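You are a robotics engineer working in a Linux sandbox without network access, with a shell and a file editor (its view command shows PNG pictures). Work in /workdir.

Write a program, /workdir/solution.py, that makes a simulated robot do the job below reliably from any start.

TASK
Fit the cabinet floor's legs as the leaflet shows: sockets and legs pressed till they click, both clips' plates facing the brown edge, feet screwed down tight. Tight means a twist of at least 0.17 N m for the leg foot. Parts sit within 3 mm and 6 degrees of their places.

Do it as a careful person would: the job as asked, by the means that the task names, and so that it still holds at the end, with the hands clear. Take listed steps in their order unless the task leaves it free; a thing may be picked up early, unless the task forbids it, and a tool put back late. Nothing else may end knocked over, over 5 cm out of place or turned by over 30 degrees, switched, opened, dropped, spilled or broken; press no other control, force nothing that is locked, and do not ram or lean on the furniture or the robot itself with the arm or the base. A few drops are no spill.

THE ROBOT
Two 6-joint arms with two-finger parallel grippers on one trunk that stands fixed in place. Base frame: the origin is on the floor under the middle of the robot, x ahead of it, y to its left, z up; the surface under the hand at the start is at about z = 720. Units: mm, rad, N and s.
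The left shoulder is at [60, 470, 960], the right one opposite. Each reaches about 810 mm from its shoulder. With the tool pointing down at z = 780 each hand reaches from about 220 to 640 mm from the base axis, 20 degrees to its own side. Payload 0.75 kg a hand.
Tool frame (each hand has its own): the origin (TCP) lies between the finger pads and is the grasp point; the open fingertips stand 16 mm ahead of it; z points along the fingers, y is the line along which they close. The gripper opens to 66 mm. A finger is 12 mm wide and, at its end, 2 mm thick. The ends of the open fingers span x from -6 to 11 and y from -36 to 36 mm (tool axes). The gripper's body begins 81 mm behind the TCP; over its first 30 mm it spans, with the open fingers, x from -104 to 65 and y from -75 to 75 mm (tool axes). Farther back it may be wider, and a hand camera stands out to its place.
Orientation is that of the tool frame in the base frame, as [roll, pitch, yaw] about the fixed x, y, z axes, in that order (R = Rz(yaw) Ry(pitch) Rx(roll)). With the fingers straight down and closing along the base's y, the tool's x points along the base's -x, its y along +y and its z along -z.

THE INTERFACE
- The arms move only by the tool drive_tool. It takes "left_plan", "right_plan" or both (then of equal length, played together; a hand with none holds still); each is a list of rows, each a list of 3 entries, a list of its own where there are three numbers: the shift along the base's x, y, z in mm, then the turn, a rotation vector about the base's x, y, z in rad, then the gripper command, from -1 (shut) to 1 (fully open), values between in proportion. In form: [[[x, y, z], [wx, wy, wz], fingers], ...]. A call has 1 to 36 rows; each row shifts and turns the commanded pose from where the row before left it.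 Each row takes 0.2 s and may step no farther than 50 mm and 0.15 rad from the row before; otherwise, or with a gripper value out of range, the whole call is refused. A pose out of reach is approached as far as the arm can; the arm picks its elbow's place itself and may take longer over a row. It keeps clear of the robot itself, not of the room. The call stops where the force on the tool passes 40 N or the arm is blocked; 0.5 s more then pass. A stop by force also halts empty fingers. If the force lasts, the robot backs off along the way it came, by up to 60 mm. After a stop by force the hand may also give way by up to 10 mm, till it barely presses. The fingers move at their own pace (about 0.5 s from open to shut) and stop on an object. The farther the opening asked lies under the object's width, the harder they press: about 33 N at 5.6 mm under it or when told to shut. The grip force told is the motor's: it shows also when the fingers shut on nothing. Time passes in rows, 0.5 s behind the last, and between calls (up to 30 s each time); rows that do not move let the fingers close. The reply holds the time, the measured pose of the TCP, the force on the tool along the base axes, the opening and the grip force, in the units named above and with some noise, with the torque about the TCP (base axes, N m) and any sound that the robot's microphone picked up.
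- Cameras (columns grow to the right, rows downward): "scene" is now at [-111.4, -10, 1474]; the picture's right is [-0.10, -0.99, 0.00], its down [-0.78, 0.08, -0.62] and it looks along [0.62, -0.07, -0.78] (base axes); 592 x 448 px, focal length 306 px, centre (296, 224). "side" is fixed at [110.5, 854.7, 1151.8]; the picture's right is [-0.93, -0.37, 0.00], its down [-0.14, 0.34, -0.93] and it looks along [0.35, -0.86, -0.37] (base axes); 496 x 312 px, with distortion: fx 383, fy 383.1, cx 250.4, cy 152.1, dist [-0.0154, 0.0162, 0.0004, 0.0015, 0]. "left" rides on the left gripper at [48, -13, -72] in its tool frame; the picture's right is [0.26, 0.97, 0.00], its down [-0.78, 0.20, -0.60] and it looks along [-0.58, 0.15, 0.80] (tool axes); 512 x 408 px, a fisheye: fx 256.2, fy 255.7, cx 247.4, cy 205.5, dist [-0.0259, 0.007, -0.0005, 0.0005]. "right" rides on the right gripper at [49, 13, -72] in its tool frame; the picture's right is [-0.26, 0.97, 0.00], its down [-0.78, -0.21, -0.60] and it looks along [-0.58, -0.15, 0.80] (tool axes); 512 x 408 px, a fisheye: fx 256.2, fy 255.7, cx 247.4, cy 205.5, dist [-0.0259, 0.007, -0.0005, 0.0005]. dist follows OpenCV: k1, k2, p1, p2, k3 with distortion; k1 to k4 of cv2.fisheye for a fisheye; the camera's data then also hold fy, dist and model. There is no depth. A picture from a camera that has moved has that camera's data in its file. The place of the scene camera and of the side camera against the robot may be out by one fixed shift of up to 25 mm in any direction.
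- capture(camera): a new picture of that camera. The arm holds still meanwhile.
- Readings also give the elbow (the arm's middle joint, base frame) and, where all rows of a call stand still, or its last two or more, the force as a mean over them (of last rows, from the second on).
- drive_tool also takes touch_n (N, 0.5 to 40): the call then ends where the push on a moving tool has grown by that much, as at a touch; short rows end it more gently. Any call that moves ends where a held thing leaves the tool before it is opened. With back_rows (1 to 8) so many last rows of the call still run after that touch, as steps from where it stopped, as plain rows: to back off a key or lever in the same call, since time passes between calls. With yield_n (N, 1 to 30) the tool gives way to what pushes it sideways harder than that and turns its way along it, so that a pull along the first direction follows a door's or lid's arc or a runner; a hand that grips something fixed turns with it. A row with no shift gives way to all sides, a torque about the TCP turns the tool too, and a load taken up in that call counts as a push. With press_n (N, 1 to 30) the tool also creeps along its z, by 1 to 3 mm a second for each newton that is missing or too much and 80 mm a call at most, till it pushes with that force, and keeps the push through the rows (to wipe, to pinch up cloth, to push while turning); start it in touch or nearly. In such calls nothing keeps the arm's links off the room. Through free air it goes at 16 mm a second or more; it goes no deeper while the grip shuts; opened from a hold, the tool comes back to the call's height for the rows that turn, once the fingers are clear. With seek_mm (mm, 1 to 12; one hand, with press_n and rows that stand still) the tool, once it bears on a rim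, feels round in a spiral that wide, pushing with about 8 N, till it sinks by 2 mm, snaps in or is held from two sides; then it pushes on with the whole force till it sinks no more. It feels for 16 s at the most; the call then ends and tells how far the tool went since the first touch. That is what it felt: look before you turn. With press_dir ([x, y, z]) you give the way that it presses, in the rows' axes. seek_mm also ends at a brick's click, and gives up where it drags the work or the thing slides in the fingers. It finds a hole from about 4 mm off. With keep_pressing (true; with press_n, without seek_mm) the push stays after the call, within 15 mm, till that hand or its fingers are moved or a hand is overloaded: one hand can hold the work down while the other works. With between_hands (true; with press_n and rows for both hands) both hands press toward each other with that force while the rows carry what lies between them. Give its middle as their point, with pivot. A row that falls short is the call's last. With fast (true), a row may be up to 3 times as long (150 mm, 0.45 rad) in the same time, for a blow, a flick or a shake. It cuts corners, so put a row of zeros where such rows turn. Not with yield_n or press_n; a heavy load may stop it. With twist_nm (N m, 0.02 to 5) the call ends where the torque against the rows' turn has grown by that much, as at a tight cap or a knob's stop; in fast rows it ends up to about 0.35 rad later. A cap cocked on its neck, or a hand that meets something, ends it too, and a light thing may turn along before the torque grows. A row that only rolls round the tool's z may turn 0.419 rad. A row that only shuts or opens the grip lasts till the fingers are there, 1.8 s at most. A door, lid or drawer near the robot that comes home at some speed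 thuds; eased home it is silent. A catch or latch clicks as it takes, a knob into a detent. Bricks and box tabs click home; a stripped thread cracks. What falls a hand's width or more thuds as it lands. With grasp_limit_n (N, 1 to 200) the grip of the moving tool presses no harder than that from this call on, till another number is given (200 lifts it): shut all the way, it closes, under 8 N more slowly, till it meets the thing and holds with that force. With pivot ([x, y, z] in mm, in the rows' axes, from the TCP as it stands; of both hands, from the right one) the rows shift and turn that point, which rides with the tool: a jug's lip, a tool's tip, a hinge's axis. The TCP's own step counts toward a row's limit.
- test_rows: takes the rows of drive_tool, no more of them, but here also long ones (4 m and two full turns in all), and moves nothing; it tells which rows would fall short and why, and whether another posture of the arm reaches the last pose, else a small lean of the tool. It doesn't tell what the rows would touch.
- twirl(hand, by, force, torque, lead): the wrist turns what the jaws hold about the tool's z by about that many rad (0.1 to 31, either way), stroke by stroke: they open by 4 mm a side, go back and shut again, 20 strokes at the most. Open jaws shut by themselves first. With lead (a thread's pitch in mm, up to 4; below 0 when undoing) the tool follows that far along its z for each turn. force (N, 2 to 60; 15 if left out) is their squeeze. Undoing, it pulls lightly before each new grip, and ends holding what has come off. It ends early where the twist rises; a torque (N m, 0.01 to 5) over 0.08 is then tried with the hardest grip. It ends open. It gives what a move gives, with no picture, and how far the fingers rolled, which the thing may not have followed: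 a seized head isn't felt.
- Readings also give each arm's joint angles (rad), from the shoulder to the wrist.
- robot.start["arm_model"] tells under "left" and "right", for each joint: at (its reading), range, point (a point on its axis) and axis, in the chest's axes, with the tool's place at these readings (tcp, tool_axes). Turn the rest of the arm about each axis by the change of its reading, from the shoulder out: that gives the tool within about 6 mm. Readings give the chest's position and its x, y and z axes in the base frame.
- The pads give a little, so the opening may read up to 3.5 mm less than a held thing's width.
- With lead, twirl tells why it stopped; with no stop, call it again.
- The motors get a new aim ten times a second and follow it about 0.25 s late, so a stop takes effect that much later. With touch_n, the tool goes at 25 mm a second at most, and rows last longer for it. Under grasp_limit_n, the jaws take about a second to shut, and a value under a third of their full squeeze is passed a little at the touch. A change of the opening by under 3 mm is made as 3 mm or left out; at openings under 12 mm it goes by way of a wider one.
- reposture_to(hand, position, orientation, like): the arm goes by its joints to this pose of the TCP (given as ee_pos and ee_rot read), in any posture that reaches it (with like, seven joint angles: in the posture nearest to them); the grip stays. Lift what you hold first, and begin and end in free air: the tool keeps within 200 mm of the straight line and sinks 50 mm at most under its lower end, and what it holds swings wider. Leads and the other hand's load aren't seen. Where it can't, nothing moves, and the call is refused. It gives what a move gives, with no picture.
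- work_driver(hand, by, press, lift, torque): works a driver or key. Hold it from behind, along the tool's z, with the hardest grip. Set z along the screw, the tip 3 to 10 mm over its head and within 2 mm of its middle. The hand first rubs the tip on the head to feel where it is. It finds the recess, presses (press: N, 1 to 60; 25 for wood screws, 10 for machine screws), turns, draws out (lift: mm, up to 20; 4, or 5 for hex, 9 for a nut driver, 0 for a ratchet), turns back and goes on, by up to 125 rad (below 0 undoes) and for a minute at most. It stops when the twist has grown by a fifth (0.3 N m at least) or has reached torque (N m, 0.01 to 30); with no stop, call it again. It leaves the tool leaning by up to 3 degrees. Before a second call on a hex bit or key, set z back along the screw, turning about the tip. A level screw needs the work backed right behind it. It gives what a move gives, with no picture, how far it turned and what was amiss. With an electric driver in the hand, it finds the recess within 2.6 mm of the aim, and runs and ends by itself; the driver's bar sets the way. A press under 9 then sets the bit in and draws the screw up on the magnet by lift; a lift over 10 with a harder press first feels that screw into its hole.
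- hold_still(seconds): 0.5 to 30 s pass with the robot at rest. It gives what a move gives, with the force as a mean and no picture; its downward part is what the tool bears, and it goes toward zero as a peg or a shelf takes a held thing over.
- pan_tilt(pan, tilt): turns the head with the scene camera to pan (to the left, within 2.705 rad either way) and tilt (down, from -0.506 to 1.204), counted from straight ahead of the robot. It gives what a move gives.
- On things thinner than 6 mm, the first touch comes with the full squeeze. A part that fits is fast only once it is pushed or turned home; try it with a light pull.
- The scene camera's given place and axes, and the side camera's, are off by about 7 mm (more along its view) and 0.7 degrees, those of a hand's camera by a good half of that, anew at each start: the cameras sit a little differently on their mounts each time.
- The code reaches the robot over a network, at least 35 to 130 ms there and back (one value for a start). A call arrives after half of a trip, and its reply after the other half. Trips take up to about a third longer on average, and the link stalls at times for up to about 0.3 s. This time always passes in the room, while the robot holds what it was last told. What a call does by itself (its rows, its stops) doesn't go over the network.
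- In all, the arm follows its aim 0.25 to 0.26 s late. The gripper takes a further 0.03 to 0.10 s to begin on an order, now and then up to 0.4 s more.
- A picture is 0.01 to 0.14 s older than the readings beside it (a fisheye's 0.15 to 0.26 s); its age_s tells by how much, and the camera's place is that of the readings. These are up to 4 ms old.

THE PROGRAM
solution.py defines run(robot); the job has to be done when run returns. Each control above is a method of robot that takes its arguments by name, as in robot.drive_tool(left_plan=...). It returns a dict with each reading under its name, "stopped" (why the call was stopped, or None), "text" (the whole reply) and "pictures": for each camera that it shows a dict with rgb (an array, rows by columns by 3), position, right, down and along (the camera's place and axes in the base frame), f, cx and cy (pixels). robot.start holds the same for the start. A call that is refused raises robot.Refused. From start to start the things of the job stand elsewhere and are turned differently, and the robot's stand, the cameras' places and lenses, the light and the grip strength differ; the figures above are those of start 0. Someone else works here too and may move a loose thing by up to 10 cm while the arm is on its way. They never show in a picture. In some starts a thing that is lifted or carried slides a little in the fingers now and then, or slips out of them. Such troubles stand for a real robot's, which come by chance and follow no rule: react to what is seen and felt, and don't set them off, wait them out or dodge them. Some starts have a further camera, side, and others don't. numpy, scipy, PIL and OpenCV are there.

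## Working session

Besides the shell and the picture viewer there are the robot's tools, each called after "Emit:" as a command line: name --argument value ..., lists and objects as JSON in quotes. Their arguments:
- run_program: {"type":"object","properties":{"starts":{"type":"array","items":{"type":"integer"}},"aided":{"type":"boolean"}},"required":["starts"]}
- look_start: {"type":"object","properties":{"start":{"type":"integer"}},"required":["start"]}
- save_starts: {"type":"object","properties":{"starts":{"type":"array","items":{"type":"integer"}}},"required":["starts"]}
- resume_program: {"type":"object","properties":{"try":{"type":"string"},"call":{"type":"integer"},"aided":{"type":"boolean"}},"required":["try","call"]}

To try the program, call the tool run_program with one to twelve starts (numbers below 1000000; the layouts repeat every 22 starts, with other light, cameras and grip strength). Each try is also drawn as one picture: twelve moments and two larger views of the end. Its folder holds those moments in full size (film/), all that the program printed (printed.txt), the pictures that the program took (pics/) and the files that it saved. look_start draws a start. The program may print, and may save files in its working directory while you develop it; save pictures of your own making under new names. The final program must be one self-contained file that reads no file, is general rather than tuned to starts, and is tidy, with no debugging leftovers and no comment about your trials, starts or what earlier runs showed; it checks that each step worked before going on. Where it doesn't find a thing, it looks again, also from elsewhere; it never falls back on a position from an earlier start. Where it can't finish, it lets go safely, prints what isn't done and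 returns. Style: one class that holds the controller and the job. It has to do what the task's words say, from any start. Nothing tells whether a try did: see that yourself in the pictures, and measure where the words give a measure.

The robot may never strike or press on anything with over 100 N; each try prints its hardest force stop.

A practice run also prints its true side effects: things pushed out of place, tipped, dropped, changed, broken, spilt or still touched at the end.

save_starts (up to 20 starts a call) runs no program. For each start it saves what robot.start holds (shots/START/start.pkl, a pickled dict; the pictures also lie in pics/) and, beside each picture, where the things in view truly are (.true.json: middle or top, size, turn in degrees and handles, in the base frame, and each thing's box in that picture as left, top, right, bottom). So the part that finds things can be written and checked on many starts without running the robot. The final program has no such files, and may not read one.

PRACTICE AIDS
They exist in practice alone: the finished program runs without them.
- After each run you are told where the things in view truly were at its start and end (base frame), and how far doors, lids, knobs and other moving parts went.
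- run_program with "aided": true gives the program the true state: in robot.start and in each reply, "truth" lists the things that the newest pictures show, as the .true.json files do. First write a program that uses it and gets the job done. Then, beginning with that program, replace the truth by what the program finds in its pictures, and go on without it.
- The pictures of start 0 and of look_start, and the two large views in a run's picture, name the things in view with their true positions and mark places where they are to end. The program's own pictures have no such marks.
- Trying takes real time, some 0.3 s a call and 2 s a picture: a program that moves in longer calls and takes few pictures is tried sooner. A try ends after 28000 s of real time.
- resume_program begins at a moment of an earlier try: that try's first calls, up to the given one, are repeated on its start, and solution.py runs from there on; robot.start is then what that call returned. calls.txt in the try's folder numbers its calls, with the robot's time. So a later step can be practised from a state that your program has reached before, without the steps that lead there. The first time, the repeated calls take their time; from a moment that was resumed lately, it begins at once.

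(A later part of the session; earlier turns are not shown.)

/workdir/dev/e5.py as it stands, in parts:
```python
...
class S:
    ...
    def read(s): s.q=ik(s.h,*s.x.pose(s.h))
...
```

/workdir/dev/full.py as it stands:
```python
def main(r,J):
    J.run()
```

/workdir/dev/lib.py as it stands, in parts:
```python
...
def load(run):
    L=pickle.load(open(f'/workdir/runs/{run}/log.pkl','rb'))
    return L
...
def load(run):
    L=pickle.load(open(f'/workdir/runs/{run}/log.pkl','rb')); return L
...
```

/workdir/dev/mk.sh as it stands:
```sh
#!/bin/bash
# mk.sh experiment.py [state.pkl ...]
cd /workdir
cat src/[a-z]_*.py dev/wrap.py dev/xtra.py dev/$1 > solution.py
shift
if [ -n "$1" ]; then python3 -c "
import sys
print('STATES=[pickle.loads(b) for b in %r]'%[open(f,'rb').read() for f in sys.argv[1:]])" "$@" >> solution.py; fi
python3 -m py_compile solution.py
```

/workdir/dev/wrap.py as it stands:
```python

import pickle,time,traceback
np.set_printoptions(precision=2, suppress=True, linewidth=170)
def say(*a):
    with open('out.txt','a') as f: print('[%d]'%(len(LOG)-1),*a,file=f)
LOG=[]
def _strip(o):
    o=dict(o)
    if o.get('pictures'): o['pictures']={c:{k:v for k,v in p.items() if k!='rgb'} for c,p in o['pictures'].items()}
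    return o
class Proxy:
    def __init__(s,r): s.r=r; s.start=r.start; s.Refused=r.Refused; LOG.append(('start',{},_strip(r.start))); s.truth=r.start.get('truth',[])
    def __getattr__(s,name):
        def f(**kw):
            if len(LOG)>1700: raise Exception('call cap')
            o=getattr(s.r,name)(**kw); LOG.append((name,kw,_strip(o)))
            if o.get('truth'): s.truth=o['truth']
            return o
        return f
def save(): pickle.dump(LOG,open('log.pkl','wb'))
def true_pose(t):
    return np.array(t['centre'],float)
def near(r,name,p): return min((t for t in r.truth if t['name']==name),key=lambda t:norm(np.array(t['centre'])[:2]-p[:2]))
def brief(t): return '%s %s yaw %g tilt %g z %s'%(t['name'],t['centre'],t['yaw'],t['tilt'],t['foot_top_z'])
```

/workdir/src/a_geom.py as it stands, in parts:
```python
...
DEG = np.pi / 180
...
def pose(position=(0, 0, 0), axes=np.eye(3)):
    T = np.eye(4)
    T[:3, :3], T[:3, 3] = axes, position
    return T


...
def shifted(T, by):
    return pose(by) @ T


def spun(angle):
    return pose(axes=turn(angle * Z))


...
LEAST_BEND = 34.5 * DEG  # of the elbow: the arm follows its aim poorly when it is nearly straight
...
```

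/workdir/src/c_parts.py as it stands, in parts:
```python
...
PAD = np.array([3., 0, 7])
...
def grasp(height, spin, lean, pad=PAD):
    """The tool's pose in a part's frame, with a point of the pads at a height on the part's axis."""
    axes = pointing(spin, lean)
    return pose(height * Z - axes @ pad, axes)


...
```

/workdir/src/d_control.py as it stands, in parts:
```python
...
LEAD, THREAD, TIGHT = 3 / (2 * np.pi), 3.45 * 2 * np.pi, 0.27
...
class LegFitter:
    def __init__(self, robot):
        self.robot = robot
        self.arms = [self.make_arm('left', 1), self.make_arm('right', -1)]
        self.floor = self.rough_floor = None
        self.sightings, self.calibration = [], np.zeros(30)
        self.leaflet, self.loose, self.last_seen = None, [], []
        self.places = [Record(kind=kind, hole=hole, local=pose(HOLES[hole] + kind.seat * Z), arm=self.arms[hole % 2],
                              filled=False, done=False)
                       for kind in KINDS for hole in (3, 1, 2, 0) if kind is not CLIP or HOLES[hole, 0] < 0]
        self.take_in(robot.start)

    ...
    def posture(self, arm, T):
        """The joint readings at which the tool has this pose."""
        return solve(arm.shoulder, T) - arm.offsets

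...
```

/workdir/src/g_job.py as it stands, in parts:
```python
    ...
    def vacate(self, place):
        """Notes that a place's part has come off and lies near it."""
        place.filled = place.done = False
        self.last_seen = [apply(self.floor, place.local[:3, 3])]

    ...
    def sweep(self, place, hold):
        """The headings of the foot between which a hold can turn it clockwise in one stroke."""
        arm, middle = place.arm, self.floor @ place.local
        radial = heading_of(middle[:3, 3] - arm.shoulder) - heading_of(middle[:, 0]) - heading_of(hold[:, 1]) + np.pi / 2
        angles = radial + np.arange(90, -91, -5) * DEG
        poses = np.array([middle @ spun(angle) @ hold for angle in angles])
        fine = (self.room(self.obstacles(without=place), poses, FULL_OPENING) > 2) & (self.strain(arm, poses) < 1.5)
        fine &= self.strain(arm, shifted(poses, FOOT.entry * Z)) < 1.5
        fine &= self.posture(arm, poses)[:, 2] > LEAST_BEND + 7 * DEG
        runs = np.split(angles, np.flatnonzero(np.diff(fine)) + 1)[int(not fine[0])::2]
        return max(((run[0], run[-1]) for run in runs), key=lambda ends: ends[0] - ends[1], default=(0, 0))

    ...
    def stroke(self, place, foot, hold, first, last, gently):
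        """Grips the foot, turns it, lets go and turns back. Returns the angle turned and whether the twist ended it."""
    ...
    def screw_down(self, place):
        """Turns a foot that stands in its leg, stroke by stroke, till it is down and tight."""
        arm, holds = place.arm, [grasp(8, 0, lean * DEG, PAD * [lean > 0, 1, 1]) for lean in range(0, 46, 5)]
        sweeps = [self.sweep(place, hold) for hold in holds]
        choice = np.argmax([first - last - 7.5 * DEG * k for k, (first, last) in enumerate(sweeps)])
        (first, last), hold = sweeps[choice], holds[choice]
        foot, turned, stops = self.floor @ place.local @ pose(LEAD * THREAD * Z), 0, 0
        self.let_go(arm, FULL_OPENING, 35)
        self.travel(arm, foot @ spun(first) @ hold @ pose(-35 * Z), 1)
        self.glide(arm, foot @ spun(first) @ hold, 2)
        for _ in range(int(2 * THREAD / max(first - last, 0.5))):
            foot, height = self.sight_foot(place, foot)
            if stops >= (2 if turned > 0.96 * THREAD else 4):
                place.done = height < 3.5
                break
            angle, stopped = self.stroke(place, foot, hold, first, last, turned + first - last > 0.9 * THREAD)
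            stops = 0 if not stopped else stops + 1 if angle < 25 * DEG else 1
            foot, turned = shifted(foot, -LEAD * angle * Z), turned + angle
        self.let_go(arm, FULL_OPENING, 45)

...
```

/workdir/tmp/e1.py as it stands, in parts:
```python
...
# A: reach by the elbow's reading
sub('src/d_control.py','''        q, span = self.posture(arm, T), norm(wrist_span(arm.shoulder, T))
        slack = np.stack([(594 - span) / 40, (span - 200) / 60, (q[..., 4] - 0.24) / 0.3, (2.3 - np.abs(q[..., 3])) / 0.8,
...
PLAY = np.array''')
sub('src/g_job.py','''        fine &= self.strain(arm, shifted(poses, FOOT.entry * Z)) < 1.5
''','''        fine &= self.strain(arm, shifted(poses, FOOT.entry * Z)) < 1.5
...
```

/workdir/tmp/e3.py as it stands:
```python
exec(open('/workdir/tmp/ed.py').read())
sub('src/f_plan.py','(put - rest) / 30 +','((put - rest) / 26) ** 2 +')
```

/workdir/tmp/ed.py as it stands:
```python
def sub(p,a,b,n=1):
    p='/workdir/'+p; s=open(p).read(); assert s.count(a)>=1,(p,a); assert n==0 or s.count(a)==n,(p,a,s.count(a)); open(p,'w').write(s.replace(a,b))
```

```bash
cd /workdir; for s in 8 14 20; do echo S$s; grep -v "setup\|search\|hold " runs/025_start$s/out.txt | cut -c1-190; done
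```

```text
S8
[67] part foot(236 -267 -19 t179 h180 q1.7 k0.0)
[67] plan right cost 9.0 foot(236 -267 -19 t179 h180 q1.7 k0.0) lean 145 op 66 -> goal [-15.  80.  25.] tilt 88 tool head 90 lean 57
[69]   pick False score 0.84 [-5.65  0.57  3.96  1.35 -0.28  0.01] 66.1
[69] plan right cost 8.0 foot(230 -267 -15 t178 h180 q2.0 k0.0) lean 135hi op 66 -> goal [-15.  80.  26.] tilt 95 tool head -90 lean 40
[79]   pick True score 0.83 [ 0.92  0.45  0.21 -2.43  0.92 -0.01] 48.3
[79]   put right cost 3.4 held lean 135hi op 0 -> goal [-15.  80.  26.] tilt 95 tool head -90 lean 40
[91]   truth ['leg foot [476.0, -13.0, 767.0] yaw -68 tilt 50 z [738.0, 795.0]']
[91]   examine foot(10 48 16 t50 h23 q0.9 k0.0) 0
[93]   -> foot(9 48 18 t51 h21 q1.9 k0.0)
[93] now foot(9 48 18 t51 h21 q1.9 k0.0) fit left cost 2.5 foot(9 48 18 t51 h21 q1.9 k0.0) lean 60 op 66 -> goal [-68. 140.  81.] tilt 0 tool head 15 lean 60
[93] plan right cost 1.9 foot(9 48 18 t51 h21 q1.9 k0.0) lean 70 op 66 -> goal [-65.  -0.  23.] tilt 76 tool head -210 lean 6
[100]   pick True score 0.75 [ 1.28 -0.   -0.48  1.62 -5.01  0.35] 48.3
[100]   put right cost 1.2 held lean 70 op 0 -> goal [-65.  -0.  23.] tilt 76 tool head -210 lean 6
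[111]   truth ['leg foot [408.0, -61.0, 767.0] yaw 55 tilt 50 z [738.0, 795.0]']
[111] now foot(-57 0 16 t49 h145 q2.4 k0.0) fit left cost 0.2 foot(-57 0 16 t49 h145 q2.4 k0.0) lean 20 op 66 -> goal [-68. 140.  81.] tilt 0 tool head 15 lean 20
[111] plan right cost 2.1 foot(-57 0 16 t49 h145 q2.4 k0.0) lean 50 op 66 -> goal [-65.  -0.  24.] tilt 82 tool head -210 lean 32
[120]   pick True score 0.86 [-0.12 -0.13  0.   -0.04 -0.07  0.01] 47.9
[120]   put right cost 1.8 held lean 50 op 0 -> goal [-65.  -0.  24.] tilt 82 tool head -210 lean 32
[130]   truth ['leg foot [408.0, -68.0, 767.0] yaw 59 tilt 50 z [734.0, 800.0]']
[130] now foot(-57 -7 18 t53 h160 q2.3 k0.0) fit left cost 0.2 foot(-57 -7 18 t53 h160 q2.3 k0.0) lean 20 op 66 -> goal [-68. 140.  81.] tilt 0 tool head 15 lean 20
[130] plan right cost 2.8 foot(-57 -7 18 t53 h160 q2.3 k0.0) lean 60 op 66 -> goal [-65.  -0.  25.] tilt 88 tool head -210 lean 28
[139]   pick True score 0.86 [-0.71 -0.14 -1.57  1.54  3.61  0.25] 48.6
[139]   put right cost 2.4 held lean 60 op 0 -> goal [-65.  -0.  25.] tilt 88 tool head -210 lean 28
[150]   truth ['leg foot [417.0, -70.0, 767.0] yaw 51 tilt 50 z [734.0, 800.0]']
[150] now foot(-47 -9 15 t41 h153 q2.3 k0.0) fit left cost 0.2 foot(-47 -9 15 t41 h153 q2.3 k0.0) lean 10 op 66 -> goal [-68. 140.  81.] tilt 0 tool head 15 lean 10
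[150] plan right cost 3.8 foot(-47 -9 15 t41 h153 q2.3 k0.0) lean 60 op 66 -> goal [-65.  -0.  26.] tilt 95 tool head -210 lean 35
[159]   pick True score 0.76 [-1.12 -0.82  3.2  -3.59 -4.96 -0.84] 48.3
[159]   put right cost 3.3 held lean 60 op 0 -> goal [-65.  -0.  26.] tilt 95 tool head -210 lean 35
[169]   truth ['leg foot [427.0, -62.0, 767.0] yaw 58 tilt 50 z [732.0, 801.0]']
[169] now foot(-38 -1 17 t49 h132 q2.3 k0.0) fit left cost 0.5 foot(-38 -1 17 t49 h132 q2.3 k0.0) lean 20hi op 66 -> goal [-68. 140.  81.] tilt 0 tool head -165 lean 20
[169] plan right cost 2.1 foot(-38 -1 17 t49 h132 q2.3 k0.0) lean 50 op 66 -> goal [-65.  -0.  24.] tilt 82 tool head -210 lean 32
[178]   pick True score 0.84 [-0.74  0.16 -1.45  0.32 -0.66  0.8 ] 47.9
[178]   put right cost 1.8 held lean 50 op 0 -> goal [-65.  -0.  24.] tilt 82 tool head -210 lean 32
[188]   truth ['leg foot [419.0, -57.0, 767.0] yaw 101 tilt 50 z [736.0, 798.0]']
S14
[67] part foot(226 303 -16 t180 h180 q1.8 k0.0)
[67] plan left cost 6.9 foot(226 303 -16 t180 h180 q1.8 k0.0) lean 135hi op 66 -> goal [-65.  40.  24.] tilt 82 tool head -150 lean 53
[77]   pick True score 0.85 [-1.1   1.25  2.41 -0.28  0.18 -0.  ] 48.4
[77]   put left cost 2.6 held lean 135hi op 0 -> goal [-65.  40.  24.] tilt 82 tool head -150 lean 53
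[87]   truth ['leg foot [382.0, 78.0, 767.0] yaw 144 tilt 50 z [731.0, 803.0]']
[87] now foot(-82 38 16 t48 h79 q1.5 k0.0) fit left cost 0.3 foot(-82 38 16 t48 h79 q1.5 k0.0) lean 30 op 66 -> goal [-68. 140.  81.] tilt 0 tool head -165 lean 30
[87] plan left cost 1.6 foot(-82 38 16 t48 h79 q1.5 k0.0) lean 50 op 66 -> goal [35. -0. 23.] tilt 76 tool head -195 lean 26
[96]   pick True score 0.83 [-0.45 -0.63 -0.28 -0.26  0.51 -0.51] 48.0
[96]   put left cost 1.2 held lean 50 op 0 -> goal [35. -0. 23.] tilt 76 tool head -195 lean 26
[106]   truth ['leg foot [512.0, 46.0, 767.0] yaw -133 tilt 50 z [738.0, 796.0]']
[106] now foot(48 6 17 t51 h136 q2.2 k0.0) fit left cost 0.6 foot(48 6 17 t51 h136 q2.2 k0.0) lean 30hi op 66 -> goal [-68. 140.  81.] tilt 0 tool head 15 lean 30
[106] plan left cost 3.0 foot(48 6 17 t51 h136 q2.2 k0.0) lean 30hi op 66 -> goal [-15. -40.  24.] tilt 82 tool head -15 lean 52
[113]   pick True score 0.90 [ 0.14 -0.02 -1.57  3.37  1.51  1.72] 48.0
[113]   put left cost 2.5 held lean 30hi op 0 -> goal [-15. -40.  24.] tilt 82 tool head -15 lean 52
[122]   truth ['leg foot [458.0, -15.0, 767.0] yaw -112 tilt 50 z [730.0, 803.0]']
[122]   examine foot(-14 -41 26 t82 h165 q0.8 k0.0) 0
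[125]   -> foot(-6 -55 15 t48 h-179 q2.4 k0.0)
[125] now foot(-6 -55 15 t48 h-179 q2.4 k0.0) fit left cost 1.3 foot(-6 -55 15 t48 h-179 q2.4 k0.0) lean 30hi op 66 -> goal [-68. 140.  81.] tilt 0 tool head 15 lean 30
[125] plan left cost 4.0 foot(-6 -55 15 t48 h-179 q2.4 k0.0) lean 40 op 66 -> goal [-15. -40.  25.] tilt 88 tool head -195 lean 48
[135]   pick True score 0.82 [ 0.73 -0.36  0.81  2.56 -1.28  2.8 ] 48.4
[135]   put left cost 2.9 held lean 40 op 0 -> goal [-15. -40.  25.] tilt 88 tool head -195 lean 48
[144]   truth ['leg foot [450.0, 4.0, 775.0] yaw -105 tilt 90 z [740.0, 810.0]']
[144] now foot(-15 -35 23 t89 h166 q2.3 k0.0) fit left cost 1.1 foot(-15 -35 23 t89 h166 q2.3 k0.0) lean 40 op 66 -> goal [-68. 140.  81.] tilt 0 tool head -150 lean 40
[144] plan left cost 3.8 foot(-15 -35 23 t89 h166 q2.3 k0.0) lean 70 op 66 -> goal [35. -0. 26.] tilt 95 tool head -255 lean 25
[153]   pick True score 0.71 [ 0.06 -1.11  3.23  0.94  3.69 -0.79] 48.0
[153]   put left cost 3.2 held lean 70 op 0 -> goal [35. -0. 26.] tilt 95 tool head -195 lean 25
[163]   truth ['leg foot [517.0, 42.0, 767.0] yaw -134 tilt 50 z [732.0, 802.0]']
[163] now foot(53 1 17 t51 h154 q2.3 k0.0) fit left cost 0.2 foot(53 1 17 t51 h154 q2.3 k0.0) lean 20 op 66 -> goal [-68. 140.  81.] tilt 0 tool head -180 lean 20
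[163] plan left cost 2.8 foot(53 1 17 t51 h154 q2.3 k0.0) lean 30 op 66 -> goal [-15. -40.  24.] tilt 82 tool head -195 lean 52
[172]   pick True score 0.80 [-0.49  0.03 -0.39  0.59  0.97  0.12] 48.4
[172]   put left cost 2.5 held lean 30 op 0 -> goal [-15. -40.  24.] tilt 82 tool head -195 lean 52
[182]   truth ['leg foot [459.0, -2.0, 767.0] yaw -128 tilt 50 z [731.0, 803.0]']
S20
[67]   examine foot(-206 -363 -5 t94 h-149 q0.7 k0.0) 0
[69]   -> foot(-206 -363 -5 t94 h-149 q0.7 k0.0)
[69] part foot(145 -517 -15 t178 h-180 q1.9 k0.0)
[69] plan right cost 6.0 foot(145 -517 -15 t178 h-180 q1.9 k0.0) lean 135 op 66 -> goal [-65.  40.  24.] tilt 82 tool head 30 lean 53
[78]   pick True score 0.79 [ 0.05  2.21  0.93 -1.68  0.09  0.05] 47.9
[78]   put right cost 3.2 held lean 135 op 0 -> goal [-65.  40.  24.] tilt 82 tool head 30 lean 53
[90]   truth ['leg foot [444.0, 76.0, 767.0] yaw 177 tilt 50 z [732.0, 801.0]']
[90]   examine foot(-66 41 24 t82 h31 q0.8 k0.0) 0
[94]   -> foot(-70 36 14 t49 h31 q1.9 k0.0)
[94] now foot(-70 36 14 t49 h31 q1.9 k0.0) fit left cost 1.0 foot(-70 36 14 t49 h31 q1.9 k0.0) lean 40hi op 66 -> goal [-68. 140.  81.] tilt 0 tool head -136 lean 40
[94] plan left cost 1.5 foot(-70 36 14 t49 h31 q1.9 k0.0) lean 50 op 66 -> goal [-65. -40.  23.] tilt 76 tool head -195 lean 26
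[101]   pick True score 0.79 [-0.74 -0.38  1.74  0.03  0.32 -0.21] 47.9
[101]   put left cost 1.2 held lean 50 op 0 -> goal [-65. -40.  23.] tilt 76 tool head -195 lean 26
[112]   truth ['leg foot [457.0, -4.0, 767.0] yaw -59 tilt 50 z [730.0, 803.0]']
[112] now foot(-58 -46 16 t51 h178 q2.2 k0.0) fit left cost 0.3 foot(-58 -46 16 t51 h178 q2.2 k0.0) lean 20 op 66 -> goal [-68. 140.  81.] tilt 0 tool head 44 lean 20
[112] plan left cost 2.7 foot(-58 -46 16 t51 h178 q2.2 k0.0) lean 40 op 66 -> goal [-65. -40.  24.] tilt 82 tool head -195 lean 42
[119]   pick True score 0.79 [-0.58  0.66 -1.37 -0.    0.82 -0.06] 48.4
[119]   put left cost 2.0 held lean 40 op 0 -> goal [-65. -40.  24.] tilt 82 tool head -195 lean 42
[128]   truth ['leg foot [461.0, -8.0, 767.0] yaw -80 tilt 50 z [738.0, 795.0]']
[128] now foot(-54 -51 18 t53 h-169 q2.3 k0.0) fit left cost 2.4 foot(-54 -51 18 t53 h-169 q2.3 k0.0) lean 40 op 66 -> goal [-68. 140.  81.] tilt 0 tool head 44 lean 40
[128] plan left cost 4.5 foot(-54 -51 18 t53 h-169 q2.3 k0.0) lean 50 op 66 -> goal [-65. -40.  25.] tilt 88 tool head -195 lean 38
[137]   pick True score 0.84 [-0.76  0.72 -2.65 -1.47  2.65 -1.26] 48.4
[137]   put left cost 2.5 held lean 50 op 0 -> goal [-65. -40.  25.] tilt 88 tool head -195 lean 38
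[148]   truth ['leg foot [451.0, 3.0, 775.0] yaw -104 tilt 90 z [743.0, 807.0]']
[148]   examine foot(-179 -63 -13 t51 h-53 q0.4 k0.0) 0
[151]   -> foot(-179 -63 -13 t51 h-53 q0.4 k0.0)
[151]   examine foot(-179 -63 -13 t51 h-53 q0.4 k0.0) 1
[153]   -> foot(-179 -63 -13 t51 h-53 q0.4 k0.0)
[153] now foot(-65 -38 26 t91 h166 q2.4 k0.0) fit left cost 1.2 foot(-65 -38 26 t91 h166 q2.4 k0.0) lean 40 op 66 -> goal [-68. 140.  81.] tilt 0 tool head 44 lean 40
[153] plan left cost 3.8 foot(-65 -38 26 t91 h166 q2.4 k0.0) lean 70 op 66 -> goal [-65. -40.  26.] tilt 95 tool head -195 lean 25
[163]   pick True score 0.73 [ 0.6   0.42  0.17  1.31  4.95 -0.47] 47.9
[163]   put left cost 3.2 held lean 70 op 0 -> goal [-65. -40.  26.] tilt 95 tool head -195 lean 25
[173]   truth ['leg foot [468.0, 4.0, 767.0] yaw -118 tilt 50 z [735.0, 799.0]']
[173] now foot(-46 -38 16 t50 h145 q2.4 k0.0) fit left cost 0.2 foot(-46 -38 16 t50 h145 q2.4 k0.0) lean 20 op 66 -> goal [-68. 140.  81.] tilt 0 tool head 44 lean 20
[173] plan left cost 3.0 foot(-46 -38 16 t50 h145 q2.4 k0.0) lean 30hi op 66 -> goal [-65. -40.  24.] tilt 82 tool head -15 lean 52
[179]   pick True score 0.93 [-0.12  0.54 -0.06  0.13  1.96 -1.26] 48.4
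[179]   put left cost 2.5 held lean 30hi op 0 -> goal [-65. -40.  24.] tilt 82 tool head -15 lean 52
[189]   truth ['leg foot [459.0, -3.0, 767.0] yaw -96 tilt 50 z [738.0, 796.0]']
```

```bash
cd /workdir; dev/mk.sh full.py; rm -rf tmp/src_026; cp -r src tmp/src_026; cat > tmp/t2.py <<'EOF'
for fx,fy in ((464,-60),(514,40),(564,90),(564,-60)):
  for off in (-3.5,0,3.5):
    J.floor=pose([fx,fy,750]); out=[]
    for a in J.arms: a.offsets=np.array([0,0,off,0,0,0])*DEG
    for pl in P[-4:]:
        holds=[grasp(8,0,lean*DEG,PAD*[lean>0,1,1]) for lean in range(0,46,5)]
        sw=[J.sweep(pl,h) for h in holds]; c=np.argmax([f-l-7.5*DEG*k for k,(f,l) in enumerate(sw)]); out.append('%d:%d/%.0f'%(pl.hole,5*c,(sw[c][0]-sw[c][1])/DEG))
    print(fx,fy,off,out)
EOF
python3 dev/mock.py 024_start14 691 /workdir/tmp/t2.py; python3 - <<'EOF'
import pickle
rows=pickle.load(open('/workdir/tmp/layouts.pkl','rb'))
print(sorted({(r[0],r[5][0],r[5][1]) for r in rows}))
EOF
```

```text
464 -60 -3.5 ['3:0/180', '1:0/180', '2:30/140', '0:0/180']
464 -60 0 ['3:0/180', '1:0/180', '2:30/130', '0:0/180']
464 -60 3.5 ['3:0/180', '1:0/180', '2:25/120', '0:0/180']
514 40 -3.5 ['3:40/120', '1:0/180', '2:20/150', '0:0/180']
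514 40 0 ['3:35/110', '1:0/180', '2:20/140', '0:0/180']
514 40 3.5 ['3:40/110', '1:0/180', '2:25/140', '0:0/180']
564 90 -3.5 ['3:0/0', '1:25/140', '2:30/130', '0:0/180']
564 90 0 ['3:0/0', '1:20/130', '2:35/130', '0:0/180']
564 90 3.5 ['3:0/0', '1:25/130', '2:30/120', '0:0/180']
564 -60 -3.5 ['3:35/120', '1:0/180', '2:45/70', '0:10/170']
564 -60 0 ['3:30/110', '1:0/180', '2:45/70', '0:15/160']
564 -60 3.5 ['3:40/120', '1:0/180', '2:0/0', '0:15/150']

[(0, 460.0, -60.0), (1, 460.0, 40.0), (2, 510.0, -10.0), (3, 510.0, 40.0), (4, 460.0, 40.0), (5, 510.0, 90.0), (6, 510.0, 40.0), (7, 460.0, 40.0), (8, 460.0, -60.0), (9, 510.0, -60.0), (10, 510.0, 40.0), (11, 460.0, -60.0), (12, 510.0, -10.0), (13, 460.0, 90.0), (14, 460.0, 40.0), (15, 460.0, 40.0), (16, 510.0, 40.0), (17, 510.0, -60.0), (18, 510.0, -10.0), (19, 510.0, 90.0)]
```

```bash
cd /workdir; python3 - <<'EOF'
import pickle
for r in ('024_start21','024_start23','024_start20'):
    L=pickle.load(open(f'/workdir/runs/{r}/log.pkl','rb')); print(r,[(t['centre'],t['yaw']) for t in L[0][2]['truth'] if t['name']=='cabinet floor'])
EOF
sed -i 's/for fx,fy in .*/for fx,fy in ((514,90),(514,-60),(564,-10),(564,40)):/' tmp/t2.py; python3 dev/mock.py 024_start14 691 /workdir/tmp/t2.py; grep "stroke" runs/024_start21/out.txt | awk '{print $5,$7}' | sort | uniq -c
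```

```text
024_start21 [([560.0, 40.0, 741.0], -90.0)]
024_start23 [([460.0, 40.0, 741.0], -90.0)]
024_start20 [([510.0, 40.0, 741.0], -90.0)]
514 90 -3.5 ['3:40/90', '1:0/180', '2:0/180', '0:0/180']
514 90 0 ['3:40/80', '1:0/180', '2:0/180', '0:0/180']
514 90 3.5 ['3:40/80', '1:0/180', '2:5/170', '0:0/180']
514 -60 -3.5 ['3:10/160', '1:0/180', '2:40/110', '0:0/180']
514 -60 0 ['3:20/160', '1:0/180', '2:45/110', '0:0/180']
514 -60 3.5 ['3:20/150', '1:0/180', '2:40/100', '0:0/180']
564 -10 -3.5 ['3:40/100', '1:0/180', '2:45/100', '0:0/180']
564 -10 0 ['3:40/100', '1:0/180', '2:45/100', '0:0/180']
564 -10 3.5 ['3:40/90', '1:0/180', '2:45/90', '0:0/180']
564 40 -3.5 ['3:40/80', '1:0/180', '2:40/120', '0:0/180']
564 40 0 ['3:40/70', '1:0/180', '2:35/110', '0:0/180']
564 40 3.5 ['3:0/0', '1:0/180', '2:40/110', '0:0/180']

     13 110 30
     15 180 0
      2 180 1
     16 90 45
```

```bash
cd /workdir; cat > tmp/e4.py <<'EOF'
exec(open('/workdir/tmp/ed.py').read())
sub('src/g_job.py','LEAST_BEND + 7 * DEG','LEAST_BEND + 5 * DEG')
sub('src/g_job.py','''        choice = np.argmax([first - last - 7.5 * DEG * k for k, (first, last) in enumerate(sweeps)])
        (first, last), hold = sweeps[choice], holds[choice]
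        foot, turned, stops = self.floor @ place.local @ pose(LEAD * THREAD * Z), 0, 0
''','''        choice = np.argmax([first - last - 7.5 * DEG * k - 9 * (first - last < 30 * DEG) for k, (first, last) in enumerate(sweeps)])
        (first, last), hold = sweeps[choice], holds[choice]
        foot, stops = self.floor @ place.local @ pose(LEAD * max(THREAD - place.turned, 0) * Z), 0
''')
sub('src/g_job.py','''            if stops >= (2 if turned > 0.96 * THREAD else 4):
                place.done = height < 3.5
                break
            angle, stopped = self.stroke(place, foot, hold, first, last, turned + first - last > 0.9 * THREAD)
            stops = 0 if not stopped else stops + 1 if angle < 25 * DEG else 1
            foot, turned = shifted(foot, -LEAD * angle * Z), turned + angle
''','''            if stops >= (2 if place.turned > 0.96 * THREAD else 4):
                place.done = height < 3.5
                break
            if min(self.posture(arm, foot @ spun(end) @ hold)[2] for end in (first, last)) < LEAST_BEND:
                break
            angle, stopped = self.stroke(place, foot, hold, first, last, place.turned + first - last > 0.9 * THREAD)
            stops = 0 if not stopped else stops + 1 if angle < 25 * DEG else 1
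            foot, place.turned = shifted(foot, -LEAD * angle * Z), place.turned + angle
''')
sub('src/g_job.py','''        place.filled = place.done = False
''','''        place.filled, place.done, place.turned = False, False, 0
''')
sub('src/d_control.py','filled=False, done=False)','filled=False, done=False, turned=0)')
EOF
python3 tmp/e4.py; dev/mk.sh full.py; sed -i 's/f-l-7.5\*DEG\*k for/f-l-7.5*DEG*k-9*(f-l<30*DEG) for/' tmp/t2.py; python3 dev/mock.py 024_start14 691 /workdir/tmp/t2.py; ls runs/024_start14/state*.pkl | sed 's/.*state//' | sort -n | tail -8 | tr '\n' ' '; grep -n "== foot 2" runs/024_start14/out.txt
```

```text
514 90 -3.5 ['3:40/90', '1:0/180', '2:0/180', '0:0/180']
514 90 0 ['3:40/90', '1:0/180', '2:0/180', '0:0/180']
514 90 3.5 ['3:40/80', '1:0/180', '2:0/180', '0:0/180']
514 -60 -3.5 ['3:10/170', '1:0/180', '2:40/110', '0:0/180']
514 -60 0 ['3:15/160', '1:0/180', '2:35/100', '0:0/180']
514 -60 3.5 ['3:15/150', '1:0/180', '2:45/110', '0:0/180']
564 -10 -3.5 ['3:40/110', '1:0/180', '2:40/100', '0:0/180']
564 -10 0 ['3:40/100', '1:0/180', '2:45/100', '0:0/180']
564 -10 3.5 ['3:40/100', '1:0/180', '2:40/90', '0:0/180']
564 40 -3.5 ['3:40/80', '1:0/180', '2:40/120', '0:0/180']
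564 40 0 ['3:40/70', '1:0/180', '2:35/110', '0:0/180']
564 40 3.5 ['3:40/70', '1:0/180', '2:40/110', '0:0/180']

593.pkl 595.pkl 597.pkl 603.pkl 614.pkl 691.pkl 693.pkl 696.pkl 340:[588] == foot 2  real 2165 
343:[591] == foot 2  real 2173 
346:[593] == foot 2  real 2179 
349:[595] == foot 2  real 2186 
353:[597] == foot 2  real 2193 
356:[603] == foot 2  real 2203 held
363:[614] == foot 2  real 2250 held
```

```bash
cd /workdir; python3 dev/mock.py 024_start14 614 'J.screw_down(P[-2]); print(P[-2].done,P[-2].turned)' | tail -8 | cut -c1-170; python3 dev/mock.py 024_start14 75 'a=J.arms[1]; a.held.known=1; M.width=40.5; print(J.fit_held(P[0])); J.places[0].filled=False' | tail -22 | cut -c1-150; rm -rf tmp/src_026; cp -r src tmp/src_026
```

```text
[41]   foot height -0.2 score 0.00 shift [0. 0. 0.]
[43]   stroke 11 of 180 lean 0 [ 0.  0. -0.] tilt 0.0 F [-0.4 -0.4  6.4] Mz -0.03 op 48.4 STOP
[46]   floor 0.00 204 [0. 0. 0.] [0. 0. 0.] 
[46]   foot height -0.2 score 0.00 shift [0. 0. 0.]
[48]   stroke -0 of 180 lean 0 [0. 0. 0.] tilt 0.0 F [-0.4 -0.4  6.4] Mz -0.03 op 48.4 STOP
[51]   floor 0.00 204 [0. 0. 0.] [0. 0. 0.] 
[51]   foot height -0.2 score 0.00 shift [0. 0. 0.]

True
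[0]   insert head -0 lean 20 strain 0.0
[3]   hold 0.00 [0. 0. 0. 0. 0. 0.]
[3]   floor 0.00 51 [0. 0. 0.] [0. 0. 0.] 
[4]   home 1 [-0.01 -0.01 -0.01] 0.0 el 61
[5]   sink 7 [-0.  -0.  -4.5] F [ 0.1 -0.7 -2.3]
[5]   inserted 4.5
[6]   push 0 [-0.  -0.   6.1] F [ 0.1 -0.7 -2.3] snap
[9]   floor 0.00 173 [0. 0. 0.] [0. 0. 0.] 
[9]   inspect 0.00 False [0. 0. 0. 0. 0. 0.]
```

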